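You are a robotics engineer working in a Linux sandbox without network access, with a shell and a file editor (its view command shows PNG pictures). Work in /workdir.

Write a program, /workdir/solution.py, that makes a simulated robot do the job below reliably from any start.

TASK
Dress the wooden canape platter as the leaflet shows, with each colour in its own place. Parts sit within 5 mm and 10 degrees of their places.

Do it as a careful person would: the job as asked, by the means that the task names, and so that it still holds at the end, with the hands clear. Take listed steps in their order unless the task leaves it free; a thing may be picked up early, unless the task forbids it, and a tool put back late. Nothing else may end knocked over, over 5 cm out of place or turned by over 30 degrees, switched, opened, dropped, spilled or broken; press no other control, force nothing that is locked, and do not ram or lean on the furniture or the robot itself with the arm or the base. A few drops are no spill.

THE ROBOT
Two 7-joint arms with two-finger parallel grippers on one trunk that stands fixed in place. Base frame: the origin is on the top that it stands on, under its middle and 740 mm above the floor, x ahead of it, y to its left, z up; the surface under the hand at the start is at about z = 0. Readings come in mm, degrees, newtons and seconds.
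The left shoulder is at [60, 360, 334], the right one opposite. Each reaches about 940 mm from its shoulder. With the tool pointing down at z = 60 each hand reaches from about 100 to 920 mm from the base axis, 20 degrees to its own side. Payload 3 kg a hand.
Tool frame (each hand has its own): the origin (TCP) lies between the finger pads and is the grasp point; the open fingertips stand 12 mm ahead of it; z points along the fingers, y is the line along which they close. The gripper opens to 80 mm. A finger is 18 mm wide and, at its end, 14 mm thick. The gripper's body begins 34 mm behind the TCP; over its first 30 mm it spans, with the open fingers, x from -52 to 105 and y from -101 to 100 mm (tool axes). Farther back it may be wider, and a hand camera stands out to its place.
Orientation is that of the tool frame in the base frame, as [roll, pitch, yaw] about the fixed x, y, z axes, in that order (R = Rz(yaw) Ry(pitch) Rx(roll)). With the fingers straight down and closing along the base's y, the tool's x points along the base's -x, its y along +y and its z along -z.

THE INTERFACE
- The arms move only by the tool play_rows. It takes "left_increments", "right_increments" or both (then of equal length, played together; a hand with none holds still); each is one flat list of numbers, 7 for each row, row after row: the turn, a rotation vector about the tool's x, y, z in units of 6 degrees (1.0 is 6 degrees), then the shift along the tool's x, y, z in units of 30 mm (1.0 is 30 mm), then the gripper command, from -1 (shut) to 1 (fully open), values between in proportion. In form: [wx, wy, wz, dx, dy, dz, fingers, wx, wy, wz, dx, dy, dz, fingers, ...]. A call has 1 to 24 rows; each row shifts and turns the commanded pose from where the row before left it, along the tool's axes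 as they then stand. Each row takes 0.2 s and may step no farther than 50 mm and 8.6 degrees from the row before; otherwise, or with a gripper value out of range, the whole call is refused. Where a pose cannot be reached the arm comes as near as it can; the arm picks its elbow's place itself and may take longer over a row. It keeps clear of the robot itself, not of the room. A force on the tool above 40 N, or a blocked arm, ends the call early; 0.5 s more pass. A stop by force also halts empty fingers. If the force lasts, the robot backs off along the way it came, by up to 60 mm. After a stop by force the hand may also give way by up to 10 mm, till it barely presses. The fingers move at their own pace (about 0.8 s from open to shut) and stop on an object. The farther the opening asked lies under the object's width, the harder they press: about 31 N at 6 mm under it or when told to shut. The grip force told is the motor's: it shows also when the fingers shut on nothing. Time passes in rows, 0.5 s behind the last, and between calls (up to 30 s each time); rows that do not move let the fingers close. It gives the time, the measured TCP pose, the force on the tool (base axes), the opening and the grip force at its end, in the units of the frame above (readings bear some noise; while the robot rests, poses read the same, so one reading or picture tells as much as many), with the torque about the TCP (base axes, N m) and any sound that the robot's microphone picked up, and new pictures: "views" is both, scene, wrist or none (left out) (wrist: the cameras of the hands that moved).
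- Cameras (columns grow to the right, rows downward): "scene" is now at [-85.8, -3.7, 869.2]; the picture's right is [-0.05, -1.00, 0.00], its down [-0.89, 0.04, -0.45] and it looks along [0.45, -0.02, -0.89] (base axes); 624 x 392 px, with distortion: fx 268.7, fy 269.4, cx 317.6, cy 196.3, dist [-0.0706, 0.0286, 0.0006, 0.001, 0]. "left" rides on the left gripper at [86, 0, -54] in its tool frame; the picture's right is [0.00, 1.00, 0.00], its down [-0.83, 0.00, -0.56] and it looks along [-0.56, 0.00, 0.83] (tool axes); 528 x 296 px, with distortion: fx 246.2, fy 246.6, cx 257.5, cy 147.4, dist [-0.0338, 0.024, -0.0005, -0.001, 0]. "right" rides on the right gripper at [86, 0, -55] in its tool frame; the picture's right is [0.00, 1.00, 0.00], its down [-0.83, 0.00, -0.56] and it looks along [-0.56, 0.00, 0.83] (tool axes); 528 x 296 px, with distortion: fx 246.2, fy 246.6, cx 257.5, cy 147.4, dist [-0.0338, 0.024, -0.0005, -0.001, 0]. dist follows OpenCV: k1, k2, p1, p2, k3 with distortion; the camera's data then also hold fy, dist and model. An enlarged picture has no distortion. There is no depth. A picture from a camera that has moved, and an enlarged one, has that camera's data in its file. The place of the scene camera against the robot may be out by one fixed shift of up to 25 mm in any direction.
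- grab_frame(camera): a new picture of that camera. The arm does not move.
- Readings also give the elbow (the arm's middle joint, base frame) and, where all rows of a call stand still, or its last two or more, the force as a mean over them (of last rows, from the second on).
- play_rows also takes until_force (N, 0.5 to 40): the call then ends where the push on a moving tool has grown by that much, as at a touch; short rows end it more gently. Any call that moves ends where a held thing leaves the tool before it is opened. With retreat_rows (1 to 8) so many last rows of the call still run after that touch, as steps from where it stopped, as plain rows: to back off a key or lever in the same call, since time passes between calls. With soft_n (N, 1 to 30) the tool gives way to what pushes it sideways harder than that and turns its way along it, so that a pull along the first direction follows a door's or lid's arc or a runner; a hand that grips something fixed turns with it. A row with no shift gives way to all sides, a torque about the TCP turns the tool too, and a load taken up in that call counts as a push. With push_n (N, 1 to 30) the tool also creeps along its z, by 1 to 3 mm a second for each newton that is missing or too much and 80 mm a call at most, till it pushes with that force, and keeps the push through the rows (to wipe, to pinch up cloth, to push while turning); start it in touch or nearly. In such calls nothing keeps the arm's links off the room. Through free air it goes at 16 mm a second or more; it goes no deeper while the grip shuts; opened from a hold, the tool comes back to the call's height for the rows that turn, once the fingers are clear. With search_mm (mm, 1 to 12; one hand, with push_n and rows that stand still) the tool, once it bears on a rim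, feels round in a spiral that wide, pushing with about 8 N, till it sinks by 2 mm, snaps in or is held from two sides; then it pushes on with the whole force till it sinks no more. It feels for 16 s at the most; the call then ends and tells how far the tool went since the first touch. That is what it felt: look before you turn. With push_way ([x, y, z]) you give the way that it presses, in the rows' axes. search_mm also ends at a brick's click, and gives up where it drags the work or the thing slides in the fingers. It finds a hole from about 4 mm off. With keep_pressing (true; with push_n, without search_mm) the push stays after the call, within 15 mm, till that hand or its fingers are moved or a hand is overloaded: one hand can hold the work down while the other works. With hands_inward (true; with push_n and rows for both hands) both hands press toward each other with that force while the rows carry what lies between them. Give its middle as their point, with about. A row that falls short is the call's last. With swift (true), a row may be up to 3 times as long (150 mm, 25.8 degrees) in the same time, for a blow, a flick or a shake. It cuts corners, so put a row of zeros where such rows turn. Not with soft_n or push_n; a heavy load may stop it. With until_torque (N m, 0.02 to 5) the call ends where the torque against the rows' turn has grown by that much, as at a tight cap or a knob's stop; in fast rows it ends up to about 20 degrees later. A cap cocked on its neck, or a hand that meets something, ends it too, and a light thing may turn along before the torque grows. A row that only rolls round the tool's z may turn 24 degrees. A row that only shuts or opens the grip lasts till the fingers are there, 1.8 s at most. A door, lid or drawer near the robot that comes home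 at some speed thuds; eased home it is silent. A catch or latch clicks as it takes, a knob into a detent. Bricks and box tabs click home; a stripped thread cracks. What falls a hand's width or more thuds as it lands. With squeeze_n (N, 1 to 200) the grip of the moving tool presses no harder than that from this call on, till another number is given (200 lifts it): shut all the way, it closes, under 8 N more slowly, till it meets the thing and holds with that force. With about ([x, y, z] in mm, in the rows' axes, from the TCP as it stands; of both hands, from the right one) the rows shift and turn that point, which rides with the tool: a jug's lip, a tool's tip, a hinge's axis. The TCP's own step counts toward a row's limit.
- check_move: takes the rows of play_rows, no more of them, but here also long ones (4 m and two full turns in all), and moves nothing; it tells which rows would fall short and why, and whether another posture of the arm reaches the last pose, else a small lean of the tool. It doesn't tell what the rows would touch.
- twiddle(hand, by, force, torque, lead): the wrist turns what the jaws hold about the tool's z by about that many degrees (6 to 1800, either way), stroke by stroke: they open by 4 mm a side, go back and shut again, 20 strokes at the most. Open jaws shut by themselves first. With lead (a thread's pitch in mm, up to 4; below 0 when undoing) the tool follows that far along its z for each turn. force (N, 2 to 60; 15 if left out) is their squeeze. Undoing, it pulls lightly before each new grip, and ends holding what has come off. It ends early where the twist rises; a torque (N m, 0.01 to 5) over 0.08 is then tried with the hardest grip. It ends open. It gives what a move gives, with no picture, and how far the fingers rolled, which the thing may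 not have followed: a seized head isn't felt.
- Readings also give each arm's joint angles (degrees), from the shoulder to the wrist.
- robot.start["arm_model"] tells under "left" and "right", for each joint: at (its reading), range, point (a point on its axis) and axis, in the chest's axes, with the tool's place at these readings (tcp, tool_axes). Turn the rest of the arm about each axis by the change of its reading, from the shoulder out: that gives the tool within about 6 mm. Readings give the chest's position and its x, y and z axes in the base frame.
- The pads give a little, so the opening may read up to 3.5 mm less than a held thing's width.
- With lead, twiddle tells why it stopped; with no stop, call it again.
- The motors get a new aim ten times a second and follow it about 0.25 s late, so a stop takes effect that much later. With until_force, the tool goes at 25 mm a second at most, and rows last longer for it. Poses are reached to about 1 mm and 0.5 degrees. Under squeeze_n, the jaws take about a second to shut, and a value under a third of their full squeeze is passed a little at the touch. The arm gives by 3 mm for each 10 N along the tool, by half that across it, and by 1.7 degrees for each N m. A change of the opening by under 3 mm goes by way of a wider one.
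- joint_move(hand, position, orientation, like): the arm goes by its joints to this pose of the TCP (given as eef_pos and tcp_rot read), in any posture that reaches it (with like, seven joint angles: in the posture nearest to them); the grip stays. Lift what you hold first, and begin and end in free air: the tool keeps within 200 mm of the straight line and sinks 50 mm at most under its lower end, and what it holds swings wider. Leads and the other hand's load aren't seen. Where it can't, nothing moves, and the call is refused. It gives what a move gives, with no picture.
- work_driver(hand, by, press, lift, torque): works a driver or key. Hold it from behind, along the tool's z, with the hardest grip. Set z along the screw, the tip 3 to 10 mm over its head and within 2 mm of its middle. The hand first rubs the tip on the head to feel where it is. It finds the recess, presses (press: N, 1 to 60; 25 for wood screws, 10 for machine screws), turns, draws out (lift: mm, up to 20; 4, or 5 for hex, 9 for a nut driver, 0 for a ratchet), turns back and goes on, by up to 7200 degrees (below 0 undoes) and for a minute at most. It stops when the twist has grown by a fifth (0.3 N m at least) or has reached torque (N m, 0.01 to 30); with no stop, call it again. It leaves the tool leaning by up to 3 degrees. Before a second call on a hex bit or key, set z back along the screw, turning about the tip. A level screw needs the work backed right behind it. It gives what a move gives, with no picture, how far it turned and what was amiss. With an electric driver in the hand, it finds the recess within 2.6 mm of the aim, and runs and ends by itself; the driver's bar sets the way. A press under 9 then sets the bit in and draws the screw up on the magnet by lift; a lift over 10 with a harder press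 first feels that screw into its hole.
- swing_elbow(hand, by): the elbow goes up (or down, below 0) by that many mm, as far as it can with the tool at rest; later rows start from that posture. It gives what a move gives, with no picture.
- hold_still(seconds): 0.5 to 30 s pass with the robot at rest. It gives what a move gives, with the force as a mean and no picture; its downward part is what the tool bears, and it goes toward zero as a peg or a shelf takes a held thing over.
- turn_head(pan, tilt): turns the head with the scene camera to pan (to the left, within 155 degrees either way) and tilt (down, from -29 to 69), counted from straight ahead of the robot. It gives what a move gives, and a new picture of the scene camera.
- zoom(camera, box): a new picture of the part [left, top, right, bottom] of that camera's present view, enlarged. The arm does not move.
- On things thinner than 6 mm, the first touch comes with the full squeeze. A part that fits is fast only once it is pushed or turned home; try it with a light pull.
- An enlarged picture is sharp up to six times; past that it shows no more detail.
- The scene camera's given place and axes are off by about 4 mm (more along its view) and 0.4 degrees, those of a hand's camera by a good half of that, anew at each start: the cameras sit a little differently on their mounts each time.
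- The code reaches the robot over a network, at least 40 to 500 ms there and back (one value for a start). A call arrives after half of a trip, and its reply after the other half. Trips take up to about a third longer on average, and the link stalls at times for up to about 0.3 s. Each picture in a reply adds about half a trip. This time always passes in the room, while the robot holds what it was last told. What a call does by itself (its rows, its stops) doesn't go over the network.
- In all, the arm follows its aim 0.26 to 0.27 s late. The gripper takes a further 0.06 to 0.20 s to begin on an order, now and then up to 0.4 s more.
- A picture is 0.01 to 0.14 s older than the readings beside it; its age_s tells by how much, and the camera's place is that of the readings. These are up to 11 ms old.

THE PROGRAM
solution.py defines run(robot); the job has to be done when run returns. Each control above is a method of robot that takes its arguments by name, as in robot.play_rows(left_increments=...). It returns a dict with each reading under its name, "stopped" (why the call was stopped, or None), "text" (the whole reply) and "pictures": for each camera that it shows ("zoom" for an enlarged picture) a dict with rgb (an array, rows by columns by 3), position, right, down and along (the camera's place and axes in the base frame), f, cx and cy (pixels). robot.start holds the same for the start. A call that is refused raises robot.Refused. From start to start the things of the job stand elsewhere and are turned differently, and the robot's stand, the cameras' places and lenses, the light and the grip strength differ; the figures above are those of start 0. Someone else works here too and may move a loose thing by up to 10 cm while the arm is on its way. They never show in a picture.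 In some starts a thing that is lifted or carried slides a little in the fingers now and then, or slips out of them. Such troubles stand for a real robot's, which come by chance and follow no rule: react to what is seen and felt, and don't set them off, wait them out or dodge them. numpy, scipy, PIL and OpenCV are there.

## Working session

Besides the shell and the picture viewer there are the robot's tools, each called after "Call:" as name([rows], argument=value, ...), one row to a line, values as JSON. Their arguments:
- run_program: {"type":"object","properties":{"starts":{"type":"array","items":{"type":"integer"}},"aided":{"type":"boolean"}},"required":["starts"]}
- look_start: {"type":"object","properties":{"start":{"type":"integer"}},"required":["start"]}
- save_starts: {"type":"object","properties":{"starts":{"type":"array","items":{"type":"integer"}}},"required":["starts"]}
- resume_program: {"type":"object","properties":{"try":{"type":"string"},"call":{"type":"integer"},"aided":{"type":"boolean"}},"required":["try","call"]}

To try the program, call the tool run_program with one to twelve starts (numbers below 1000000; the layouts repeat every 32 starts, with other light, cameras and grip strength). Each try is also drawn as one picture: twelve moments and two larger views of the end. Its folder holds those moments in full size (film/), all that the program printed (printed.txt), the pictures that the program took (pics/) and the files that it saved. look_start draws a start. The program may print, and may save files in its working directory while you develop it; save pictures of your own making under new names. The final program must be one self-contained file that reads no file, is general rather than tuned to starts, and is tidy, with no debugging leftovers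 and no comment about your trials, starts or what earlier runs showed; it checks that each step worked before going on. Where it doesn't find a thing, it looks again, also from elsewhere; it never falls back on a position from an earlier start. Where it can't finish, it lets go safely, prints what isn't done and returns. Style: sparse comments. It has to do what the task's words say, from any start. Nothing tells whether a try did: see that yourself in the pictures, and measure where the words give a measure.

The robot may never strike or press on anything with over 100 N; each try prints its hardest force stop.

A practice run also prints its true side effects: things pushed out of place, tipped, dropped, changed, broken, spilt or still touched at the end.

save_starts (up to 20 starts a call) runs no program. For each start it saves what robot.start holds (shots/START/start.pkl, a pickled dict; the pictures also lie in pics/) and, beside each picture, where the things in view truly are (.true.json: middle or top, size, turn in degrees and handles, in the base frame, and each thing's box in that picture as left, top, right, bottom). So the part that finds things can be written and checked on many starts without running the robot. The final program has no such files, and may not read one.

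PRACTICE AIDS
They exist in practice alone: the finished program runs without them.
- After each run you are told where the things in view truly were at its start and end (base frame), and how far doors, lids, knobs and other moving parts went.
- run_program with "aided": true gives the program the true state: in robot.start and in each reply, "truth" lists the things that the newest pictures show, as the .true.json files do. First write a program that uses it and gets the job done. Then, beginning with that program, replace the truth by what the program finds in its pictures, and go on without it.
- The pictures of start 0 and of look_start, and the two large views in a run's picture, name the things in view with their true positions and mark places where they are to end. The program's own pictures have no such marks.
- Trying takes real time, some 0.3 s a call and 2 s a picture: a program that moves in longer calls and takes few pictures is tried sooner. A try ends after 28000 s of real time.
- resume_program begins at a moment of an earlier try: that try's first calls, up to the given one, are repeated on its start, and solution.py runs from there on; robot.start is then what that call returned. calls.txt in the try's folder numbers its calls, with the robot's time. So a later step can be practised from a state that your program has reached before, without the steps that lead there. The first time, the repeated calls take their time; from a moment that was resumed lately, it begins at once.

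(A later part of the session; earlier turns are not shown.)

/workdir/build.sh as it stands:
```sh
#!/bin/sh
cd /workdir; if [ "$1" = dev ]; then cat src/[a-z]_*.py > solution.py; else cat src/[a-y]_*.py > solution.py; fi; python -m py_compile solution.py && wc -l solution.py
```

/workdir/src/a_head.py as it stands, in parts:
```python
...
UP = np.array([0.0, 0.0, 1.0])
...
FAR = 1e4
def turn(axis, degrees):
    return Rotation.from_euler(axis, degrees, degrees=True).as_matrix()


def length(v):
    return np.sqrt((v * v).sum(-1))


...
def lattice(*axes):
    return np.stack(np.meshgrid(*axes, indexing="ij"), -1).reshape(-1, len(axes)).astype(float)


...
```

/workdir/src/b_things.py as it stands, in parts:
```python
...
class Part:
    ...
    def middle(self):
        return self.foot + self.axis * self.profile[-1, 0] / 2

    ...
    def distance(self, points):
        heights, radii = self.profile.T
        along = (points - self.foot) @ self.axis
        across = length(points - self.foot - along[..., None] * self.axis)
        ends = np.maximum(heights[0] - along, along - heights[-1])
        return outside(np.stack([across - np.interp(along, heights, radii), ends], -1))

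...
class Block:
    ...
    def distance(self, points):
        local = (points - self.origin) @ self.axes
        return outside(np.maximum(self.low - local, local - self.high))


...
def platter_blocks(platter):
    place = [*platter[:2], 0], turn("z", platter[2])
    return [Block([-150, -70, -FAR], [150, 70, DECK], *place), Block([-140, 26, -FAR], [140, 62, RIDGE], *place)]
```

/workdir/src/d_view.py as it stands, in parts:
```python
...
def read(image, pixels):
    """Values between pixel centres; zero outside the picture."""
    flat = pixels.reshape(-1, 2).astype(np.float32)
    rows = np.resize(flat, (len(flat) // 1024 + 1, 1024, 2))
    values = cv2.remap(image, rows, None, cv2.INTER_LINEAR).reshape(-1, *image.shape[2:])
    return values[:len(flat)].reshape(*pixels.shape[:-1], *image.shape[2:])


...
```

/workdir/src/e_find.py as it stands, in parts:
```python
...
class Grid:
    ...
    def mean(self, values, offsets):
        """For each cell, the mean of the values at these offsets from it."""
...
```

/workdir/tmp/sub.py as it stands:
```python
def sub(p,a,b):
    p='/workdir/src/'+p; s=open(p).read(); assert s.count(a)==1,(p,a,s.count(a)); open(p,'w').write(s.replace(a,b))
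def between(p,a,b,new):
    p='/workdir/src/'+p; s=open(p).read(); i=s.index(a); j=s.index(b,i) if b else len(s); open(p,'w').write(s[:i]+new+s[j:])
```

```bash
cd /workdir; cat src/f_parts.py src/g_world.py
```

```text
# ---------------------------------------------------------------- finding the parts

SHARP = 620  # parts are told apart up to this far from a camera


def part_outline(part, view):
    heights, radii = part.profile.T
    frame = swing(UP, part.axis)
    eye = (view.position - part.foot) @ frame
    slopes = np.diff(radii) / np.diff(heights)
    # A face shows where the cosine of its bearing from the eye exceeds its limit; first and last are the ends.
    limits = np.r_[FAR * np.sign(eye[2] - heights[0]),
                   (radii[:-1] + slopes * (eye[2] - heights[:-1])) / max(length(eye[:2]), 1e-3),
                   FAR * np.sign(heights[-1] - eye[2])]
    toward, points, tangents = unit(eye * [1, 1, 0]), [], []
    for j, (height, radius) in enumerate(part.profile):
        out = ring(int(6 + radius))
        points.append(out * radius + height * UP)
        tangents.append(np.cross(UP, out) * ((out @ toward > limits[j]) != (out @ toward > limits[j + 1]))[:, None])
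    for j, (slope, limit) in enumerate(zip(slopes, limits[1:])):
        count = int(1 + (heights[j + 1] - heights[j]) / 5)
        rise = (heights[j + 1] - heights[j]) * (np.arange(count)[:, None] + 0.5) / count
        cosine = np.clip(limit, -1, 1)
        for side in (-1, 1):
            out = toward * cosine + side * np.sqrt(1 - cosine ** 2) * np.cross(UP, toward)
            points.append(out * (radii[j] + slope * rise) + (heights[j] + rise) * UP)
            tangents.append(np.tile((UP + slope * out) * (abs(limit) < 1), (count, 1)))
    return [(np.vstack(points) @ frame.T + part.foot, np.vstack(tangents) @ frame.T, part.middle, part.kind)]


def fit_part(views, guess, slack, spans, axes=None):
    """The part's place from its outline; slack is for shifts along the axes and swings about their y and across it."""
    if axes is None:
        axes = turn("z", np.degrees(np.arctan2(guess.axis[1], guess.axis[0])))
    side = unit(axes[:, 1] - (axes[:, 1] @ guess.axis) * guess.axis)
    swings = np.stack([np.cross(guess.axis, side), side])

    def part(x):
        axis = unit(guess.axis + np.radians(x[3:]) @ swings)
        return replace(guess, foot=guess.middle + axes @ x[:3] - axis * guess.profile[-1, 0] / 2, axis=axis)

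    x, shares = fit_outline(views, lambda x, view: part_outline(part(x), view), np.zeros(5), slack, spans)
    score = shares.min() ** (3 if guess.shape == "ball" else 1)
    return replace(part(x), score=score, seen_from=length(views[-1].position - guess.middle))


def roughness(view):
    """A function that tells, for points over the table, how much of an edge the picture has there."""
    edges = np.hypot(*np.gradient(cv2.GaussianBlur(np.log(view.raw[..., 2] + 20), (0, 0), 1)))
    rough = 6 * ramp(cv2.dilate(edges, np.ones((3, 3))), 0.02, 0.1) * view.open
    return lambda points: view.at(rough, points * [1, 1, 0] + 8 * UP)


def disc(inner, outer):
    cells = lattice(np.arange(-outer, outer + 1), np.arange(-outer, outer + 1), [0])
    return cells[(length(cells) >= inner) & (length(cells) <= outer)]


def peaks(grid, score, least, apart):
    top = (score > least) & (score == ndimage.maximum_filter(score, int(2 * apart / grid.step) + 1))
    return grid.points[top][np.argsort(-score[top])][:6]


def cone_guesses(view, kind, filling):
    """Cones, lying or standing, that could have their filling on the ray through this point."""
    def on_ray(z):
        return filling + (view.position - filling) * (z - filling[2]) / (view.position[2] - filling[2])

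    wafer, axes = view.like("tart"), np.cos(np.radians(10)) * ring(72) + np.sin(np.radians(10)) * UP
    stem = on_ray(18) - axes[:, None] * np.arange(18, 70, 4)[:, None]
    cover = view.at(cv2.blur(wafer, (3, 3)), stem).mean(1)
    best = ndimage.gaussian_filter1d(cover, 1.5, mode="wrap").argmax()
    lying = [Part(kind, on_ray(18) - 80 * axes[best], axes[best])] if cover[best] > 0.4 else []
    return lying + [Part(kind, on_ray(top - 10) - 80 * UP) for top in (94, 112)]


def find_parts(view, grid, floor, kinds=SHAPE):
    """The parts that a picture shows on the grid; floor tells the height of what they stand on."""
    found, pixels = [], view.project(grid.points + 14 * UP)
    unknown = 1 - read(view.open, pixels)
    for kind in kinds:
        shape = SHAPE[kind]
        radius = {"tart": 24, "cup": 14, "ball": 11, "cone": 11}[shape]
        like = read(view.like(kind) * view.open, pixels)
        blob = grid.mean(like, disc(0, int(0.85 * radius)))
        around = grid.mean(like + (kind == "mozzarella") * unknown, disc(radius + 5, radius + 11))
        for point in peaks(grid, blob - around, 0.55 if kind == "mozzarella" else 0.25, radius):
            point = point + 14 * UP
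            if shape == "cone":
                guesses = cone_guesses(view, kind, point)
            else:
                ground = floor(point)
                point = point + (view.position - point) * (ground - 2) / (view.position[2] - 14)
                guesses = [Part(kind, np.r_[point[:2], ground])]
            span = max(3.0, 1500 / length(point - view.position))
            fits = [fit_part([view], guess, [8, 8, 2] + ([4, 8] if guess.lying else [0.5, 0.5]), [span, 2, 2])
                    for guess in guesses]
            found.append(max(fits, key=lambda part: part.score))
    kept = []
    for part in sorted(found, key=lambda part: -part.score):
        if part.score > 0.45 and all(other.distance(part.middle) > 5 for other in kept):
            kept.append(part)
    return kept


# ---------------------------------------------------------------- what stands in the way

TRAY, CLUTTER = 12, 42  # the heights allowed for trays and for whatever else stands about
STAND = [Block([-105, y - 105, -FAR], [45, y + 105, 140]) for y in (-360, 360)]
STAND += [Column(60, y, radius, top) for y in (-360, 360) for radius, top in ((100, 150), (75, 334))]
STAND += [Column(-25, 0, 78, 40), Block([-95, -32, -FAR], [62, 32, 120]), Block([-120, -45, -FAR], [0, 45, FAR])]
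STAND_HULLS = [balls([-100, 60], [y - 95, y + 95], [0, 60], 0) for y in (-360, 360)]
STAND_HULLS += [np.r_[balls([60], [y], [0], 76), balls([60], [y], [160, 260, 334], 66)] for y in (-360, 360)]
STAND_HULLS += [balls([-60], [0], np.arange(0, 900, 60), 36), balls([-60, 35], [0], [100], 30)]


class World:
    def __init__(self, back, right, leaflets, platter):
        self.back, self.right, self.leaflets, self.platter = back, right, leaflets, platter
        self.loose, self.blocked = [], []
        self.slots = [Slot(kind, (x, y, z)) for y, z, kinds in STEPS for x, kind in zip(COLUMNS, kinds)]
        self.grid = Grid((back - 900, right), (back, right + 1300), 4)
        self.wood = self.from_tray = self.from_clutter = np.zeros(self.grid.points.shape[:2], np.float32)
        self.doubt = np.full(self.wood.shape, FAR)

    def place(self, slot):
        return Part(slot.kind, on_platter(self.platter, slot.local))

    def stack(self, slot):
        """The slots of the same place on the platter, from the bottom up."""
        return [other for other in self.slots if other.local[:2] == slot.local[:2]]

    @property
    def placed(self):
        return [self.place(slot) for slot in self.slots if slot.filled]

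    def lacking(self):
        """The kinds of which fewer parts are known than are still needed."""
        needed = [slot.kind for slot in self.slots if not slot.filled]
        return {kind for kind in needed if needed.count(kind) > sum(part.kind == kind for part in self.loose)}

    def screens(self):
        return STAND + [leaflet_block(leaflet) for leaflet in self.leaflets]

    def hulls(self):
        """The tall things that block the view, each as a few balls."""
        corners = [np.array([0, side * LEAFLET_HALF, 0]) + edge * step for side in (-1, 1)
                   for edge in (296 * LEAFLET_SLOPE, np.array([193, 0, 0])) for step in np.linspace(0, 1, 5)]
        return STAND_HULLS + [np.c_[on_platter(leaflet, corners), np.zeros(len(corners))] for leaflet in self.leaflets]

    def floor(self, point):
        on_deck = platter_blocks(self.platter)[0].distance(point * [1, 1, 0]) < -5
        return DECK - 2.0 if on_deck else 1.0

    def take_stock(self, view):
        """Bring the loose parts up to date with what this picture shows."""
        grid = Grid(np.maximum(view.position[:2] - 520, self.grid.low),
                    np.minimum(view.position[:2] + 520, self.grid.points[-1, -1, :2]), 2.5)
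        view = view.without(self.placed)
        found = [part for part in find_parts(view, grid, self.floor) if part.seen_from < SHARP]
        for old in list(self.loose):
            near = length(old.middle - view.position) < max(1.2 * old.seen_from, 380)
            twins = [new for new in found if new.kind == old.kind and old.distance(new.middle) < 10]
            if near and view.sees(old.balls()[:, None, :3] + (6 if twins else 20) * ring(6)).all():
                self.loose.remove(old)
            else:
                found = [new for new in found if new not in twins]
        self.loose += found
        self.note_table(view)

    def note_table(self, view):
        """Map the bare table; each cell keeps what the steepest and nearest recent picture showed."""
        view, cells = view.without(self.loose + self.placed), self.grid.points
        doubt = 0.02 * length(cells - view.position) + 30 * length((cells - view.position)[..., :2]) / view.position[2]
        better = view.sees(cells) & (doubt < self.doubt)
        self.wood = np.where(better, view.at(view.like("table"), cells), self.wood)
        self.doubt = np.where(better, doubt, self.doubt + 0.3)
        covered = (self.wood < 0.5) & (platter_blocks(self.platter)[0].distance(cells) > 8)
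        known, trays = self.doubt < FAR, np.zeros_like(covered)
        for yaw in range(0, 90, 5):
            square = lattice(*[np.arange(-64, 65, 2)] * 2, [0]) @ turn("z", yaw)
            fits = (self.grid.mean(known & ~covered, square) < 0.012) & (self.grid.mean(known, square) > 0.7)
            trays |= self.grid.mean(fits, square) > 1e-4
        for part in self.loose:
            near = length(cells - part.middle) < 90
            covered[near] &= part.distance(cells[near] + part.middle[2] * UP) > 6
        clutter = ndimage.binary_opening(covered & ~trays, np.ones((3, 3)))
        self.from_tray, self.from_clutter = (
            (ndimage.distance_transform_edt(~mask) * self.grid.step - 2).astype(np.float32) for mask in (trays, clutter))

    def from_low(self, points, plan, height):
        return np.hypot(self.grid.look_up(plan, points), np.maximum(points[..., 2] - height, 0))

    def room(self, centres, radii, among=None, floor=True):
        """How far each ball is from the nearest thing; those marked among may go down into trays and clutter."""
        x, y, z = np.moveaxis(centres, -1, 0)
        nearest = np.minimum(np.minimum(z if floor else FAR, self.back - x), y - self.right)
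        other_job = Block([self.back - 600, self.leaflets[1][1] - 140, -FAR], [FAR, FAR, 150])
        for thing in self.screens() + [other_job]:
            nearest = np.minimum(nearest, thing.distance(centres))
        down = z - radii < 150
        if down.any():
            points = centres[down]
            gaps = np.minimum(self.from_low(points, self.from_tray, TRAY), self.from_low(points, self.from_clutter, CLUTTER))
            if among is not None:
                gaps[np.broadcast_to(among, down.shape)[down]] = FAR
            for thing in platter_blocks(self.platter):
                gaps = np.minimum(gaps, thing.distance(points))
            sizes = np.broadcast_to(radii, down.shape)[down]
            for part in self.loose + self.placed:
                near = length(points - part.middle) - sizes < 80
                if near.any():
                    gaps[near] = np.minimum(gaps[near], part.distance(points[near]))
            nearest[down] = np.minimum(nearest[down], gaps)
        return nearest - radii
```

```bash
cd /workdir; cat src/h_plan.py src/h_q_grasp.py src/i_hand.py
```

```text
# ---------------------------------------------------------------- planning one arm's moves

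class Planner:
    """Postures and ways for one arm, while the other stands still in the posture idle."""

    def __init__(self, world, arm, other, idle):
        self.world, self.arm, self.random = world, arm, np.random.default_rng()
        (p,), (R,) = other.pose(idle)
        self.idle = np.r_[other.body(idle)[0], [p + R @ [20, 0, -70]]], np.r_[other.radii, 130]

    def hand_room(self, p, R, opening, held=None, among=False):
        """The hand's least clearance at each pose; among lets the fingers down into trays and clutter."""
        local = np.vstack([PALM + [0, 0, 0, 1.5], fingers(opening)] + ([held.balls()] if held else []))
        among = (np.arange(len(local)) >= len(PALM)) & among
        return self.world.room(carried(local[:, :3], p, R), local[:, 3], among).min(1)

    def arm_room(self, q):
        """The links' least clearance, and the hand's from the robot, less a margin."""
        body, (p, R) = self.arm.body(q), self.arm.pose(q)
        coarse = np.vstack([PALM[26:], balls([0], [-45, 45], [-8], 22)])
        hand = carried(coarse[:, :3], p, R)
        centres, radii = np.concatenate([body, hand], 1), np.r_[self.arm.radii, coarse[:, 3]]
        apart = length(centres[:, :, None] - self.idle[0]) - radii[:, None] - self.idle[1]
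        rooms = [self.world.room(body[:, 4:], self.arm.radii[4:]).min(1), apart.min((1, 2)) - 20,
                 self.arm.own_room(body, hand, coarse[:, 3])]
        return np.min(rooms, 0) - 10

    def strain(self, q):
        """How awkward each posture is; infinite at a joint's limit."""
        spare = np.minimum(q - self.arm.low - [0, 0, 0, 12, 0, 0, 0], self.arm.high - q)
        twist = ((q[:, [0, 2, 4]] / [130, 100, 100]) ** 2).sum(1)
        return np.where(spare.min(1) > 4, 2 * np.exp(-spare / 10).sum(1) + twist, np.inf)

    def postures(self, p, R, near, tries=3, rise=0):
        """The best posture for each tool pose and its cost; it must be able to rise from there."""
        count, arm = len(p), self.arm
        seeds = self.random.normal([0, 15, 0, 120, 0, 55, 0], [50, 35, 60, 15, 60, 25, 0], (tries, count, 7))
        seeds[0] = [0, 15, 0, 120, 0, 55, 0]
        bearing = np.degrees(np.arctan2(p[:, 1] - arm.points[0, 1], p[:, 0] - arm.points[0, 0]))
        seeds[..., 0] += np.sign(arm.axes[0, 2]) * bearing - seeds[..., 2] * 0.6
        seeds, p, R = seeds.reshape(-1, 7), np.tile(p, (tries, 1)), np.tile(R, (tries, 1, 1))
        left = arm.pose(seeds)[1].transpose(0, 2, 1) @ R
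        roll = np.degrees(np.arctan2(left[:, 1, 0] - left[:, 0, 1], left[:, 0, 0] + left[:, 1, 1]))
        middle = (arm.low[6] + arm.high[6]) / 2
        seeds[:, 6] = (np.sign(arm.axes[6] @ arm.tool[:, 2]) * roll - middle + 180) % 360 - 180 + middle
        q, reached = arm.solve(p, R, np.clip(seeds, arm.low + 5, arm.high - 5), rounds=22, ease=0.25)
        cost = np.where(reached, self.strain(q) + length(q - near) / 150, np.inf)
        for lift in {0, rise}:
            good = np.isfinite(cost)
            if good.any():
                there, reached = arm.solve(p[good] + lift * UP, R[good], q[good], rounds=4)
                room = self.arm_room(there)
                usable = reached & (room > 0) & np.isfinite(self.strain(there)) & (np.abs(there - q[good]).max(1) < 30)
                cost[good] += np.where(usable, np.exp(-room / 15), np.inf)
        best = cost.reshape(tries, count).argmin(0) * count + np.arange(count)
        return q[best], cost[best]

    def way(self, start, goal, opening, held):
        """Postures that lead from start to goal in straight joint moves, or None."""
        def room(q):
            return np.minimum(self.arm_room(q) + 8, self.hand_room(*self.arm.pose(q), opening, held))

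        def free(q):
            needed = np.minimum(at_ends[0] - 2 + length(q - start) / 3, at_ends[1] - 2 + length(q - goal) / 3)
            return room(q) >= np.minimum(needed, 15)

        def passable(a, b):
            return free(np.linspace(a, b, int(length(b - a) / 2.5) + 2)).all()

        ends = np.array([start, goal])
        at_ends = room(ends)
        if passable(start, goal):
            return [goal]
        both = np.vstack([ends, ends, ends, ends, ends.mean(0), ends.mean(0)])
        p, R = self.arm.pose(both)
        raised = self.arm.solve(p + np.array([40, 40, 100, 100, 200, 200, 350, 350, 80, 200])[:, None] * UP, R, both, 10)[0]
        for spread in (15, 35, 60):
            blend = self.random.random((80, 1))
            extra = raised[2] * blend + raised[3] * (1 - blend) + self.random.normal(0, spread, (80, 7))
            nodes = np.clip(np.vstack([raised, PARKED, extra]), self.arm.low + 4, self.arm.high - 4)
            nodes = np.vstack([ends, nodes[free(nodes)]])
            spans, known = length(nodes[:, None] - nodes) + 20, set()
            for _ in range(120):
                total, before = dijkstra(spans, indices=0, return_predecessors=True)
                if np.isinf(total[1]):
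                    break
                chain = [1]
                while chain[-1]:
                    chain.append(before[chain[-1]])
                for a, b in zip(chain, chain[1:]):
                    if (a, b) not in known and not passable(nodes[a], nodes[b]):
                        spans[a, b] = spans[b, a] = 0
                        break
                    known.add((a, b))
                else:
                    return list(nodes[chain[-2::-1]])
        return None

    def looks(self, target, distance, mount, near, wanted=None, tries=2):
        """Postures, best first, in which the camera has the target in sight; more of wanted in view is better."""
        frames, costs = [], []
        for lean in (0, 15, 30, 45):
            for bearing in self.random.uniform(0, 60) + np.arange(0, 360, 60 if lean else 360):
                for roll in range(0, 360, 30):
                    frames.append(Rotation.from_rotvec(heading(bearing) * lean, degrees=True).as_matrix() @ turn("z", roll) @ DOWN)
                    costs.append((lean / 22) ** 2)
        frames, costs = np.array(frames), np.array(costs)
        eyes = target - frames @ unit(np.array([0, -0.12, 1])) * distance
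        R = frames @ mount[1].T
        p = eyes - R @ mount[0]
        rays = target + (eyes - target)[:, None] * np.linspace(0.04, 0.9, 20)[:, None]
        hidden = np.min([screen.distance(rays).min(1) for screen in self.world.screens()], 0) < 5
        keep = np.flatnonzero(~hidden & (self.hand_room(p, R, 80) > 20))
        if not len(keep):
            return []
        q, cost = self.postures(p[keep], R[keep], near, tries)
        shade = length(rays[keep, :, None] - self.arm.body(q)[:, None]) - self.arm.radii
        idle = length(rays[keep, :, None] - self.idle[0]) - self.idle[1]
        cost += costs[keep] + np.where(np.minimum(shade.min((1, 2)), idle.min((1, 2))) > 10, 0, np.inf)
        if wanted is not None:
            x, y, z = np.einsum("nki,nij->jnk", wanted - eyes[keep, None], frames[keep])
            covered = ((np.abs(x) < z) & (y > -0.57 * z) & (y < 0.3 * z) & (x * x + y * y + z * z < SHARP ** 2)).sum(1)
            cost -= 8 * covered / max(covered.max(), 1)
        return [(cost[k], q[k]) for k in np.argsort(cost)[:4] if np.isfinite(cost[k])]


# ---------------------------------------------------------------- planning a pick and a set-down

HOVER = 65
PAD = 3  # the middle of the pads lies this far ahead of the TCP
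TURNS = turn("z", np.arange(0, 360, 10)[:, None])
DETOUR = 14  # the cost of putting a part aside and taking it up anew


@dataclass(order=True)
class Hold:
    """How the fingers take a part: the tool's tilt from its axis, and where the middle of the pads lies."""
    cost: float
    tilt: float
    height: float
    shift: float = 0
    skew: float = 0


@dataclass
class Stop:
    """A pose down among the things, and the posture that hovers over it."""
    cost: float
    p: np.ndarray
    R: np.ndarray
    opening: float
    hover: np.ndarray
    direct: bool = True


def holds(part):
    """The ways to hold a part, best first."""
    if part.shape == "cone":
        if not part.lying:
            return [Hold(abs(tilt) / 20, tilt, 64) for tilt in (0, 15, -15, -30, 35, -45, 50)]
        return sorted(Hold(abs(abs(tilt) - 55) / 30 + (tilt > 0) + abs(height - 56) / 7 + abs(skew) / 4, tilt, height, 0, skew)
                      for tilt in (-50, -35, 35, 50, 65, 80, 95, -80) for height in (56, 48, 62)
                      for skew in (0, 9, -9, 25, -25, 45, -45) if height == 56 or abs(skew) < 10)
    lowest, found = {"tart": 7, "cup": 14, "ball": 6}[part.shape], []
    for tilt in (-40, -46, 50) if part.lying else (0, 14, -14, -26, 28, 42, -31, 53):
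        sine, cosine = np.sin(np.radians(tilt)), np.cos(np.radians(tilt))
        for shift in (0,) if part.lying else (0, 4.5, -4.5):
            under = min((9 - shift * sine) / cosine, (9 + shift * cosine * np.sign(sine)) / max(abs(sine), 0.1))
            found.append(Hold((tilt / 22) ** 2 + 0.6 * abs(shift), tilt, lowest + under, shift))
    return sorted(found + [Hold(6, tilt, 10) for tilt in (90, 65, 115) if part.lying])


def in_tool(part, p, R):
    return part.moved(R.T, -R.T @ p)


class Handler(Planner):
    def cramp(self, p, R, opening):
        """The cost of the straight way down to each pose; infinite where the hand would touch something."""
        cost = np.zeros(len(p))
        for was, axes in self.world.blocked:
            cost[(length(p - was) < 20) & (np.abs(R[:, :, 1] @ axes[:, 1]) > 0.95) & (R[:, :, 2] @ axes[:, 2] > 0.98)] = 12
        tight = np.zeros(len(p))
        for lift in (0, 7, 20, 35, 50):
            free = np.isfinite(tight)
            room = self.hand_room(p[free] + lift * UP, R[free], opening, among=True)
            tight[free] = np.maximum(tight[free], np.where(room > 0.5, 5 * np.exp(-room / 4) * (lift > 0), np.inf))
        local = fingers(opening)
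        room = self.world.from_low(carried(local[:, :3], p, R), self.world.from_clutter, CLUTTER) - local[:, 3]
        return cost + tight + 3 * ramp(room.min(1), 8, 2) + 14 * ramp(room, 2, -3).max(1)

    def best_stop(self, p, R, openings, costs, near):
        free = np.flatnonzero(np.isfinite(costs))
        if not len(free):
            return None
        q, cost = self.postures(p[free], R[free], near, tries=max(3, 24 // len(free)), rise=HOVER)
        cost += costs[free]
        k, j = cost.argmin(), free[cost.argmin()]
        if np.isinf(cost[k]):
            return None
        hover = self.arm.solve(p[j:j + 1] + HOVER * UP, R[j:j + 1], q[k:k + 1], 8)[0][0]
        return Stop(cost[k], p[j], R[j], openings[j], hover)

    def pick_up(self, part, hold, near, rough=None):
        """The best pose for one hold; rough tells how uneven the ground looks at given points."""
        frames = swing(UP, part.axis) @ TURNS
        R = frames @ turn("x", hold.skew) @ turn("y", hold.tilt) @ DOWN
        p = part.foot + hold.height * part.axis + hold.shift * frames[:, :, 0] - PAD * R[:, :, 2]
        steep = (R[:, 2, 2] < -0.55) & (np.abs(R[:, 2, 1]) < 0.36)
        p, R = p[steep], R[steep]
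        tips = carried(lattice([-9, 9], [-part.width / 2 - 12, part.width / 2 + 12], [12]), p, R)
        p = p + np.maximum(max(part.bottom, 0) + 2.5 - tips[..., 2].min(1), 0)[:, None] * UP
        openings = np.minimum(part.width + np.array([24, 15, 9]) + 0.7 * abs(hold.skew), 80)
        costs = np.array([self.cramp(p, R, opening) for opening in openings]) + 10 * R[:, 2, 1] ** 2
        for cost, opening in zip(costs, openings if rough and len(p) else ()):
            across = opening / 2 + np.array([0, 5, 10, 15])
            cost += rough(carried(lattice([-9, -3, 3, 9], np.r_[across, -across], [12]), p, R)).mean(1)
        return self.best_stop(p, R, openings[costs.argmin(0)], costs.min(0), near)

    def set_down(self, held, R, middle, near):
        """The best pose, turned from R in plan, that puts the held part's middle there or as little above as can be."""
        R, opening = TURNS @ R, held.width + 11
        p, costs = middle - R @ held.middle, np.full(len(R), np.inf)
        for drop in (0, 1, 2, 3, 4.5):
            left = np.isinf(costs)
            p[left, 2] = (middle - R[left] @ held.middle)[:, 2] + drop
            costs[left] = self.cramp(p[left], R[left], opening) + (drop / 2) ** 2
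        return self.best_stop(p, R, np.full(len(R), opening), costs, near)

    def transfer(self, part, target, near, rough=None):
        """The best stop for picking up a part that is meant for target, with the cost of the whole way; or None."""
        best = None
        for hold in holds(part):
            if best and hold.cost + 2.5 > best.cost:
                break
            first = self.pick_up(part, hold, near, rough)
            if first is None or (best and hold.cost + first.cost + 1 > best.cost):
                continue
            held = in_tool(part, first.p, first.R)
            second = abs(hold.skew) < 10 and self.set_down(held, swing(held.axis, UP), target.middle, first.hover)
            first.direct = bool(second) and second.cost < DETOUR
            first.cost += hold.cost + (second.cost if first.direct else DETOUR)
            if best is None or first.cost < best.cost:
                best = first
        return best

    def aside(self, held, R, near):
        """A stop that puts the held part on bare table, well clear of everything and not far from the platter."""
        world, spots = self.world, self.world.grid.points[::3, ::3].reshape(-1, 3)
        part = held.moved(R, np.zeros(3))
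        clear = np.minimum(world.room(spots + 12 * UP, 0, floor=False), 100)
        worth = clear - 0.12 * length(spots - [*world.platter[:2], 0]) - 0.3 * np.maximum(240 - spots[:, 0], 0)
        for _ in range(8):
            k = worth.argmax()
            stop = clear[k] > length(part.middle - part.foot) + 22 and self.set_down(
                held, R, spots[k] + (part.middle[2] - part.bottom) * UP, near)
            if stop:
                return stop
            worth[length(spots - spots[k]) < 70] = -FAR
        raise Trouble("there is no free spot on the table")


# ---------------------------------------------------------------- moving and looking

PARKED = np.array([0.0, -34, 0, 109, 0, 120, 0])
SQUEEZE = 10


class Trouble(Exception):
    """A step did not work out."""


class NoWay(Trouble):
    """The arm cannot get there; nothing has happened."""


class Slipped(Trouble):
    def __init__(self, text, place):
        super().__init__(text)
        self.place = place * [1, 1, 0]


class Link:
    """The robot and its latest readings."""

    def __init__(self, robot):
        self.robot, self.state = robot, robot.start

    def call(self, control, **arguments):
        try:
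            self.state = getattr(self.robot, control)(**arguments)
        except self.robot.Refused as refusal:
            raise NoWay(f"{control} was refused: {refusal}") from None
        return self.state["stopped"]


class Hand:
    def __init__(self, link, name):
        self.link, self.name, self.arm = link, name, Arm(link.state, name)
        self.grip, self.held, self.taken, self.tint = 80.0, None, None, None
        self.mount = camera_mount(link.state["pictures"][name], self.pose, self.opening)

    @property
    def pose(self):
        angles = self.link.state[f"{self.name}_tcp_rot"]
        return np.array(self.link.state[f"{self.name}_eef_pos"]), turn("xyz", angles)

    @property
    def joints(self):
        return np.array(self.link.state[f"{self.name}_joint angles"])

    @property
    def opening(self):
        return self.link.state[f"{self.name}_opening"]

    @property
    def parked(self):
        return length(self.pose[0] - self.arm.pose(PARKED)[0][0]) < 15

    @property
    def load(self):
        """The held part in the base frame."""
        p, R = self.pose
        return self.held.moved(R, p)

    def move(self, control, **arguments):
        stopped = self.link.call(control, **arguments)
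        if self.held and (self.opening < 10 or "left the tool" in (stopped or "")):
            kind, self.held = self.held.kind, None
            raise Slipped(f"the {kind} slipped out of the fingers", self.pose[0])
        return stopped

    def rows(self, rows, **options):
        flat = [float(value) for row in rows for value in (*row, self.grip / 40 - 1)]
        return self.move("play_rows", **{f"{self.name}_increments": flat}, **options)

    def line(self, p, R=None, step=20, **options):
        """Move straight to a pose; tells why the move was stopped, if it was."""
        here, axes = self.pose
        spin = np.zeros(3) if R is None else Rotation.from_matrix(axes.T @ R).as_rotvec(degrees=True)
        count = int(min(max(length(p - here) / step, length(spin) / 5) + 1, 24))
        rows = []
        for _ in range(count):
            rows.append([*(spin / count / 6), *((p - here) @ axes / count / 30)])
            axes = axes @ Rotation.from_rotvec(spin / count, degrees=True).as_matrix()
        return self.rows(rows, **options)

    def rise(self, by, step=20):
        return self.line(self.pose[0] + by * UP, step=step)

    def set_fingers(self, opening):
        if abs(min(opening, 80) - self.grip) > 0.5:
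            self.grip = min(opening, 80)
            self.rows([np.zeros(6)] * 2, squeeze_n=SQUEEZE)

    def joint_move(self, goal):
        """Go straight through joint space, in steps short enough to leave the robot no other way."""
        start = self.joints
        if np.abs(goal - start).max() < 0.3:
            return
        for q in np.linspace(start, goal, int(np.abs((goal - start) / [40, 40, 50, 40, 70, 70, 120]).max()) + 2)[1:]:
            (p,), (R,) = self.arm.pose(q)
            stopped = self.move("joint_move", hand=self.name, position=p.tolist(), like=q.tolist(),
                                orientation=Rotation.from_matrix(R).as_euler("xyz", degrees=True).tolist())
            if stopped:
                raise Trouble(stopped)

    def view(self):
        picture = self.link.robot.grab_frame(camera=self.name)["pictures"][self.name]
        view = View(picture, self.pose, self.opening, self.mount, self.tint)
        if self.tint is None:
            self.tint = view.tint
        return view
```

```bash
cd /workdir; cat src/j_job.py src/k_work.py src/z_dev.py; cat tmp/t.py; cat tmp/lg.sh
```

```text
# ---------------------------------------------------------------- getting about

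class Scout:
    """Brings the hands and their cameras to where they are needed; one arm works while the other is parked."""

    def __init__(self, robot):
        self.link = Link(robot)
        self.hands = [Hand(self.link, name) for name in ("left", "right")]
        self.world = None

    def other(self, hand):
        return self.hands[1 - self.hands.index(hand)]

    def planner(self, hand):
        return Handler(self.world, hand.arm, self.other(hand).arm, PARKED)

    def change_cost(self, hand):
        return 0 if self.other(hand).parked else 1.5

    def travel(self, hand, goal):
        other = self.other(hand)
        if goal is not PARKED and not other.parked:
            self.travel(other, PARKED)
        way = Planner(self.world, hand.arm, other.arm, other.joints).way(hand.joints, goal, hand.opening, hand.held)
        if way is None:
            raise NoWay("there is no free way")
        for q in way:
            hand.joint_move(q)

    def view(self, hand):
        """A picture of the table, less what the arms, the tall things and the held part hide of it."""
        view = hand.view()
        for solid in self.world.hulls():
            view.hide(solid)
        for each in self.hands:
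            body = np.c_[each.arm.body(each.joints)[0], each.arm.radii + 5]
            for k in range(len(body) - (4 if each is hand else 1)):
                view.hide(body[k:k + 2])
        return view.without([hand.load] if hand.held else [])

    def look(self, target, distance, hands=None, wanted=None):
        """A picture of the target by whichever hand gets it most easily."""
        for tries, scale in ((2, 1), (6, 1.3), (6, 1.8)):
            options = [(cost + self.change_cost(hand), hand, q) for hand in hands or self.hands for cost, q
                       in self.planner(hand).looks(target, distance * scale, hand.mount, hand.joints, wanted, tries)]
            for _, hand, q in sorted(options, key=lambda option: option[0])[:3]:
                try:
                    self.travel(hand, q)
                except NoWay:
                    continue
                if not hand.held:
                    hand.set_fingers(80)
                return self.view(hand)
        raise NoWay("no camera can be brought over that place")

    def take_in_room(self):
        for hand in self.hands:
            hand.set_fingers(80)
            hand.rise(max(480 - hand.pose[0][2], 0), step=35)
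            hand.joint_move(PARKED)
        views = [hand.view() for hand in self.hands]
        back, right = find_walls(views)
        leaflets = find_leaflets(views, back, right)
        platter, _ = find_platter(views, (back - 640, right + 250), (leaflets[0][0] - 60, right + 950))
        self.world = world = World(back, right, leaflets, platter)
        for view in views:
            for solid in world.hulls():
                view.hide(solid)
            world.note_table(view)

    def locate_platter(self, hands=None):
        """Find the platter's place anew from above; tells how far it has moved, and gives the last picture."""
        world, before = self.world, self.world.platter
        for reach, distance in ((130, 290), (300, 450), (500, 560)):
            corners = on_platter(world.platter, lattice(np.linspace(-150, 150, 7), [-70, 70], [DECK]))
            views = []
            for group in hands or [self.hands]:
                with suppress(NoWay):
                    views.append(self.look(corners.mean(0), distance, group, corners))
            if not views:
                continue
            bare = [view.without(world.loose + world.placed) for view in views]
            platter, shares = fit_outline(bare, platter_outline, world.platter, [5, 5, 2], [6, 3, 2])
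            if shares.min() < 0.6 or not platter_shows(bare[-1], platter):
                platter, share = find_platter(views, world.platter[:2] - reach, world.platter[:2] + reach)
                note("platter found anew", platter, share, shares)
                if share < 0.5:
                    continue
            moved = length(on_platter(platter, [(-108, 0, 0), (108, 0, 0)]) - on_platter(before, [(-108, 0, 0), (108, 0, 0)])).max()
            note("platter", platter, shares, moved)
            if hands or moved > 2.5:
                world.platter = platter
            for view in views:
                world.note_table(view)
            return moved, views[-1]
        raise Trouble("the platter is not to be found")

    def search(self, enough, around=None):
        """Look over the table until enough() holds: first around a given point, then the most hidden part."""
        world = self.world
        grid = Grid((world.back - 880, world.right + 30), (world.back - 30, world.right + 1250), 20)
        cells = grid.points + 12 * UP
        unseen = np.min([screen.distance(cells) for screen in world.screens()], 0) > 0
        likely = Block([world.back - 760, world.right + 110, -FAR], [FAR, world.right + 1080, FAR]).distance(cells) < 0
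        weight = 0.15 + likely + (0 if around is None else 10 * (length(cells - around) < 200))
        while unseen.any() and not enough():
            crowd = ndimage.gaussian_filter(unseen * weight, 5, mode="constant") * unseen
            target = cells.reshape(-1, 3)[crowd.argmax()]
            with suppress(NoWay):
                view = self.look(target, 420, wanted=cells[unseen & (weight > 0.3 * crowd.max())])
                world.take_stock(view)
                in_sight = view.at(cv2.erode(view.open, np.ones((15, 15)), borderValue=0), cells) > 0.99
                unseen &= ~(in_sight & (length(cells - view.position) < SHARP))
            unseen &= length(cells - target) > 50


# ---------------------------------------------------------------- the job

class Job(Scout):
    def __init__(self, robot):
        super().__init__(robot)
        self.failed_at, self.lost_at = [], None

    def failures(self, part):
        return sum(length(part.middle - place) < 25 for place in self.failed_at)

    def plan(self, part, target, hands, rough=None):
        """The hand that best brings the part to target, and its stop; no stop if none can take it up."""
        options = [(hand, self.planner(hand).transfer(part, target, hand.joints, rough)) for hand in hands]
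        return min(options, key=lambda option: option[1].cost + self.change_cost(option[0]) if option[1] else FAR)

    def fetch(self, target):
        """Pick up a part for the target. Gives the hand, and whether its hold will do for setting the part there."""
        world = self.world

        def candidates():
            return [part for part in world.loose if part.kind == target.kind]

        self.search(lambda: any(self.failures(part) < 3 for part in candidates()), self.lost_at)
        if not candidates():
            raise Trouble(f"no {target.kind} is to be found")
        part = min(candidates(), key=lambda part: (self.failures(part), length(part.middle - target.middle)))
        place = self.lost_at = part.middle
        self.failed_at.append(place)
        hand, stop = self.plan(part, target, self.hands)
        view = self.look(place, 250, [hand] if stop else None)
        self.settle_leaflets(view, place)
        world.take_stock(view)
        part = min(candidates(), key=lambda part: length(part.middle - place), default=None)
        if part is None or length(part.middle - place) > 130:
            raise Trouble(f"the {target.kind} has gone from its place")
        hand, stop = self.plan(part, target, [hand], roughness(view))
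        if stop is None or stop.cost > 9:
            hand, stop = self.plan(part, target, self.hands, roughness(view))
        if stop is None:
            raise Trouble(f"no hand can take up the {target.kind}")
        note("plan", part.kind, hand.name, part.middle, round(stop.cost, 1), stop.direct, stop.R[:, 2].round(2) * 100, round(stop.opening))
        self.pick_up(hand, part, stop)
        return hand, stop.direct

    def settle_leaflets(self, view, place):
        """Refine the place of a leaflet that stands near the work."""
        world = self.world
        for k, leaflet in enumerate(world.leaflets):
            if leaflet_block(leaflet).distance(place) < 140:
                bare = copy(view)
                bare.open = view.unmasked
                bare = bare.without(world.loose)
                fitted, (share,) = fit_outline([bare], leaflet_outline, leaflet, [0.5, 0.5, 0.08], [5, 3, 2])
                note("leaflet", k, leaflet, fitted - leaflet, share)
                if share > 0.5:
                    world.leaflets[k] = fitted

    def lower(self, hand, p, R):
        """Go straight down to a pose, feeling for a touch; tells how far above it the hand stopped."""
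        hand.line(p + max(hand.pose[0][2] - p[2], 8) * UP, R)
        touch = hand.line(p + 8 * UP, R, step=5, until_force=3)
        if not touch:
            hand.line(p + 7 * UP, R)
            touch = hand.line(p, R, step=1, until_force=3)
        miss = hand.pose[0] - p
        note("lowered", miss, bool(touch))
        return miss[2] if length(miss[:2]) < 3 else HOVER

    def pick_up(self, hand, part, stop):
        world = self.world
        self.travel(hand, stop.hover)
        hand.set_fingers(stop.opening)
        view = hand.view()
        seen = fit_part([view], part, [4, 4, 1.5] + ([1, 4] if part.lying else [0.5, 0.5]), [8, 4, 2])
        note("hover", seen, view)
        if seen.score < 0.3 or length(seen.middle - part.middle) > 6:
            world.loose.remove(part)
            raise Trouble(f"the {part.kind} is no longer where it was")
        R = swing(part.axis, seen.axis) @ stop.R
        p = seen.middle + R @ stop.R.T @ (stop.p - part.middle)
        p[2] = max(p[2], stop.p[2] - 1)
        short = self.lower(hand, p, R)
        if short > 3.5:
            world.blocked.append((stop.p, stop.R))
            hand.line(p + HOVER * UP, R)
            raise Trouble(f"the fingers do not get down to the {part.kind}")
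        hand.set_fingers(0)
        world.loose.remove(part)
        note("shut", hand.opening)
        if not part.width - 9 < hand.opening < part.width + 5:
            hand.set_fingers(stop.opening)
            hand.rise(HOVER)
            raise Trouble(f"the {part.kind} was not caught")
        hand.held, hand.taken = in_tool(seen, *hand.pose), R
        hand.held.foot[1] -= (hand.held.foot - hand.held.axis * (hand.held.foot @ hand.held.axis))[1]
        hand.rise(HOVER, step=10)

    def check_hold(self, hand):
        """Look how the part sits in the fingers. Gives the picture, and whether the part has slid."""
        view, expected = hand.view(), hand.load
        swings = [6, 2] if expected.shape == "cone" else [4, 0.5]
        seen = fit_part([view], expected, [3, 0.5, 3, *swings], [14, 6, 3], hand.pose[1])
        note("held", seen, view, hand)
        slid = seen.score > 0.35 and length(seen.foot - expected.foot) > (3.5 if seen.shape == "ball" else 2.5)
        if slid:
            hand.held = in_tool(seen, *hand.pose)
        return view.without([hand.load]), slid

    def release(self, hand, stop):
        hand.held = None
        hand.set_fingers(stop.opening)
        hand.rise(HOVER, step=10)

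    def put_aside(self, hand, R):
        """Lay the held part on a free spot of the table, leaning as it does with the tool at R."""
        stop = self.planner(hand).aside(hand.held, R, hand.joints)
        note("aside", stop.p)
        self.travel(hand, stop.hover)
        self.lower(hand, stop.p - 2 * UP, stop.R)
        self.world.loose.append(hand.load)
        self.release(hand, stop)

    def set_down(self, hand, slot):
        world, sure = self.world, False
        for _ in range(5):
            target = world.place(slot)
            stop = self.planner(hand).set_down(hand.held, swing(hand.held.axis, UP), target.middle, hand.joints)
            if stop is None:
                break
            drop = (stop.p + stop.R @ hand.held.middle - target.middle)[2]
            self.travel(hand, stop.hover)
            view, slid = self.check_hold(hand)
            if slid:
                continue
            if not sure and not platter_shows(view.without(world.placed + world.loose), world.platter):
                sure = self.locate_platter()[0] < 2.5
                continue
            short = self.lower(hand, stop.p - (0 if drop > 0.1 else 1) * UP, stop.R)
            if short < (10 if target.shape == "cone" else 4):
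                return self.release(hand, stop)
            hand.line(stop.p + HOVER * UP, stop.R)
            self.locate_platter()
        raise Trouble(f"the {slot.kind} does not go into its place")

    def judge(self, slot, view, tolerance):
        """Mark a slot as filled if the picture shows its part in place; a part that sits badly counts as loose."""
        target = self.world.place(slot)
        seen = fit_part([view], target, [3, 3, 1.5, 4, 4], [8, 4, 2])
        note("placed", seen, view, target)
        there = seen.score > 0.3
        slot.filled = there and length(seen.middle - target.middle) < tolerance and angle(seen.axis, UP) < 8
        if there and not slot.filled:
            self.world.loose.append(seen)
        return slot.filled

    def fill(self, slot):
        hand, direct = self.fetch(self.world.place(slot))
        if direct:
            self.set_down(hand, slot)
            if not self.judge(slot, hand.view(), 3.8):
                raise Trouble(f"the {slot.kind} does not sit in its place")
        else:
            self.put_aside(hand, hand.taken)

    def recover(self, trouble):
        """After a mishap, get the hands empty and clear, and see what the platter holds."""
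        for hand in self.hands:
            if hand.held:
                self.put_aside(hand, hand.taken)
        if isinstance(trouble, Slipped):
            self.lost_at = trouble.place
            for hand in self.hands:
                if hand.pose[0][2] < 80:
                    hand.rise(HOVER)
            self.inspect()

    def inspect(self):
        """Check the uppermost part of every place from above."""
        world = self.world
        _, view = self.locate_platter()
        for slot in reversed(world.slots):
            stack = world.stack(slot)
            if slot.filled and not any(above.filled for above in stack[stack.index(slot) + 1:]):
                self.judge(slot, view, 5)

    def due(self):
        """The empty slots that have all they need under them."""
        world = self.world
        return [slot for slot in world.slots
                if not slot.filled and all(under.filled for under in world.stack(slot)[:world.stack(slot).index(slot)])]

    def dress(self):
        self.take_in_room()
        self.locate_platter([[hand] for hand in self.hands])
        self.search(lambda: not self.world.lacking())
        note("stock", self.world)
        tries = dict.fromkeys(self.world.slots, 0)
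        while due := [slot for slot in self.due() if tries[slot] < 6]:
            slot = due[0]
            tries[slot] += 1
            try:
                self.fill(slot)
            except Trouble as trouble:
                print(trouble)
                self.recover(trouble)
            if slot.filled and slot.local[0] == COLUMNS[-1]:
                self.inspect()


def run(robot):
    job = Job(robot)
    job.dress()
    for hand in job.hands:
        job.travel(hand, PARKED)
    print("missing:", [slot.kind for slot in job.world.slots if not slot.filled])


import pickle, time, traceback
np.set_printoptions(precision=1, suppress=True, linewidth=200)
LOG, LINES, JOB = [], [], []
KIND = {'tart shell': 'tart', 'beetroot cup': 'beetroot', 'cucumber cup': 'cucumber', 'mozzarella pearl': 'mozzarella', 'cherry tomato': 'tomato', 'salmon cone': 'salmon', 'avocado cone': 'avocado'}
_print = print
def log(*a):
    LINES.append(f"[{JOB[0].link.state['clock']:.0f}s v{len(LOG) - 1}] " + " ".join(str(x) for x in a) if JOB else str(a))
def print(*a):
    log("PRINT", *a); _print(*a)
def _dev_view(self):
    reply = self.link.robot.grab_frame(camera=self.name)
    picture = reply["pictures"][self.name]
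    view = View(picture, self.pose, self.opening, self.mount, self.tint)
    if self.tint is None:
        self.tint = view.tint
    LOG.append(dict(pic=picture, hand=self.name, r={k: v for k, v in self.link.state.items() if k not in ("pictures", "arm_model")}, truth=reply.get("truth"), mount=self.mount, tint=self.tint, view=view, notes=[]))
    return view
Hand.view = _dev_view
_call = Link.call
def _dev_call(self, control, **a):
    try:
        s = _call(self, control, **a)
    except Trouble as e:
        log("REFUSED", e); raise
    if control == "joint_move":
        d = np.array(self.state[a["hand"] + "_joint angles"]) - a["like"]
        if np.abs(d).max() > 8 and abs(d[0] + d[2]) + np.abs(d[3:]).max() > 8: log("posture", a["hand"], np.round(a["like"]), np.round(d))
    if s and "as was asked" not in s: log("stopped", control, s[:150])
    if "short" in self.state["text"]: log("short", control, [l for l in self.state["text"].split("\n") if "short" in l][0][:200])
    return s
Link.call = _dev_call
_init = Job.__init__
def _dev_init(self, robot):
    _init(self, robot); JOB.append(self)
Job.__init__ = _dev_init
def _true(part):
    T = [t for t in LOG[-1]["truth"] or [] if KIND.get(t["name"]) == part.kind]
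    if not T: return None
    t = min(T, key=lambda t: length(part.middle - t["centre"]))
    return t
def _cmp(part):
    t = _true(part)
    return "" if t is None else f"err {part.middle - t['centre']} true tilt {t.get('tilt')} yaw {t.get('yaw')}"
def _ty(part): return f"tilt {angle(part.axis, UP):.1f} yaw {np.degrees(np.arctan2(part.axis[1], part.axis[0])):.1f}"
def note(what, *a):
    if what in ("hover", "held", "placed"):
        part = a[0]; extra = ""
        LOG[-1]["notes"].append((what, part.kind, part.foot, part.axis))
        if what == "held":
            p, R = a[2].pose; prior = a[2].held.moved(R, p)
            LOG[-1]["notes"].append(("prior", part.kind, prior.foot, prior.axis))
            extra = f"| shift(tool) {(part.middle - prior.middle) @ R} prior {_ty(prior)} {_cmp(prior)[:24]} open {a[2].opening}"
        if what == "placed": extra = f"| off {part.middle - a[2].middle}"
        log(what, part.kind, LOG[-1]["hand"], part.middle, _ty(part), f"score {part.score:.2f}", _cmp(part), extra)
    elif what == "stock":
        log("platter", a[0].platter, [(t["centre"], t["yaw"]) for e in LOG for t in e["truth"] or [] if "platter" in t["name"]][-1:])
        for p in a[0].loose: log("  stock", p.kind, p.middle, _ty(p), f"{p.score:.2f} {p.seen_from:.0f}")
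    else:
        log(what, *a)
_run = run
def run(robot):
    t0 = time.time()
    try:
        _run(robot)
    except Exception:
        _print(traceback.format_exc()[-700:]); log(traceback.format_exc())
    finally:
        log("real", round(time.time() - t0), "cpu", round(time.process_time()))
        open("log.txt", "w").write("\n".join(LINES) + "\n")
        for e in LOG: e["open"] = e.pop("view").open.astype(np.uint8)
        w = JOB[0].world
        pickle.dump(dict(log=LOG, room=(w.back, w.right, w.leaflets, w.platter), wood=w.wood, trays=w.from_tray, clutter=w.from_clutter), open("out.pkl", "wb"))
exec(open('/workdir/tmp/dev.py').read())
ims=[]
for run in sys.argv[1:]:
    o,V,w=load(run); t0=time.time()
    for v in V[:2]: w.note_table(v)
    t1=time.time()
    for v in V[2:10]: w.take_stock(v)
    im=np.dstack([(w.from_clutter<0)*255,(w.from_tray<0)*255,w.wood*120]).astype(np.uint8)
    for p in w.loose:
        for b in p.balls(): c=(b[:2]-w.grid.low)/4; cv2.circle(im,(int(c[1]),int(c[0])),int(b[3]/4),(255,255,255),-1)
    ims.append(cv2.resize(im[::-1,::-1],None,fx=1.6,fy=1.6,interpolation=cv2.INTER_NEAREST)); print(run,w.lacking(),len(w.loose),(t1-t0)/2)
sheet(ims,3)
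#!/bin/sh
# lg.sh run pattern before after
grep -E "$2" -B${3:-0} -A${4:-0} /workdir/runs/$1/log.txt | grep -v "  stock" | sed -e 's/true tilt/T/; s/score/s/; s/shift(tool)/sh/; s/  */ /g; s/play_rows stopped in//; s/the force on the tool changed.*/FORCE/' | cut -c1-200
```

```bash
cd /workdir; cat tmp/sub.py; cat > tmp/p1.py <<'EOF'
exec(open('/workdir/tmp/sub.py').read())
between('src/g_world.py', '''        self.doubt = np.where(better, doubt, self.doubt + 0.3)''', '''        self.from_tray, self.from_clutter = (''', '''        under = np.zeros_like(better)
        for part in self.loose:
            near = length(cells - part.middle) < 90
            under[near] |= part.distance(cells[near] + part.middle[2] * UP) < 6
        self.doubt = np.where(under, FAR, np.where(better, doubt, self.doubt + 0.3))
        covered = (self.wood < 0.5) & ~under & (platter_blocks(self.platter)[0].distance(cells) > 8)
        known, trays = self.doubt < FAR, np.zeros_like(covered)
        for yaw in range(0, 90, 5):
            square = lattice(*[np.arange(-64, 65, 2)] * 2, [0]) @ turn("z", yaw)
            bare, taken = (self.grid.mean(known & mask, square) for mask in (~covered, covered))
            trays |= self.grid.mean((bare < 0.012) & (taken > 0.35) & (self.grid.mean(known | under, square) > 0.7), square) > 1e-4
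        clutter = ndimage.binary_opening(covered & ~trays, np.ones((3, 3)))
''')
EOF
python tmp/p1.py; sed -n 62,90p src/g_world.py; ./build.sh dev; python tmp/t.py 012_start0 012_start2 012_start5 012_start7 010_start1 010_start14
```

```text
def sub(p,a,b):
    p='/workdir/src/'+p; s=open(p).read(); assert s.count(a)==1,(p,a,s.count(a)); open(p,'w').write(s.replace(a,b))
def between(p,a,b,new):
    p='/workdir/src/'+p; s=open(p).read(); i=s.index(a); j=s.index(b,i) if b else len(s); open(p,'w').write(s[:i]+new+s[j:])
                self.loose.remove(old)
            else:
                found = [new for new in found if new not in twins]
        self.loose += found
        self.note_table(view)

    def note_table(self, view):
        """Map the bare table; each cell keeps what the steepest and nearest recent picture showed."""
        view, cells = view.without(self.loose + self.placed), self.grid.points
        doubt = 0.02 * length(cells - view.position) + 30 * length((cells - view.position)[..., :2]) / view.position[2]
        better = view.sees(cells) & (doubt < self.doubt)
        self.wood = np.where(better, view.at(view.like("table"), cells), self.wood)
        self.doubt = np.where(better, doubt, self.doubt + 0.3)
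        covered = (self.wood < 0.5) & (platter_blocks(self.platter)[0].distance(cells) > 8)
        known, trays = self.doubt < FAR, np.zeros_like(covered)
        for yaw in range(0, 90, 5):
            square = lattice(*[np.arange(-64, 65, 2)] * 2, [0]) @ turn("z", yaw)
            fits = (self.grid.mean(known & ~covered, square) < 0.012) & (self.grid.mean(known, square) > 0.7)
            trays |= self.grid.mean(fits, square) > 1e-4
        for part in self.loose:
            near = length(cells - part.middle) < 90
            covered[near] &= part.distance(cells[near] + part.middle[2] * UP) > 6
        clutter = ndimage.binary_opening(covered & ~trays, np.ones((3, 3)))
        self.from_tray, self.from_clutter = (
            (ndimage.distance_transform_edt(~mask) * self.grid.step - 2).astype(np.float32) for mask in (trays, clutter))

    def from_low(self, points, plan, height):
        return np.hypot(self.grid.look_up(plan, points), np.maximum(points[..., 2] - height, 0))

1593 solution.py
012_start0 set() 16 0.6079306602478027
012_start2 set() 16 0.5647640228271484
012_start5 {'tart'} 15 0.5850033760070801
012_start7 set() 16 0.9045997858047485
010_start1 set() 16 0.7349890470504761
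010_start14 set() 16 0.6364841461181641Traceback (most recent call last):
  File "/workdir/tmp/p1.py", line 2, in <module>
    between('src/g_world.py', '''        self.doubt = np.where(better, doubt, self.doubt + 0.3)''', '''        self.from_tray, self.from_clutter = (''', '''        under = np.zeros_like(better)
    ~~~~~~~^^^^^^^^^^^^^^^^^^^^^^^^^^^^^^^^^^^^^^^^^^^^^^^^^^^^^^^^^^^^^^^^^^^^^^^^^^^^^^^^^^^^^^^^^^^^^^^^^^^^^^^^^^^^^^^^^^^^^^^^^^^^^^^^^^^^^^^^^^^^^^^^^^^^^^^^^^^^^^^^^^^^^^^^^^^^^^^^^^^^^^
            for part in self.loose:
            ^^^^^^^^^^^^^^^^^^^^^^^
    ...<9 lines>...
            clutter = ndimage.binary_opening(covered & ~trays, np.ones((3, 3)))
            ^^^^^^^^^^^^^^^^^^^^^^^^^^^^^^^^^^^^^^^^^^^^^^^^^^^^^^^^^^^^^^^^^^^
    ''')
    ^^^^
  File "<string>", line 4, in between
FileNotFoundError: [Errno 2] No such file or directory: '/workdir/src/src/g_world.py'
```

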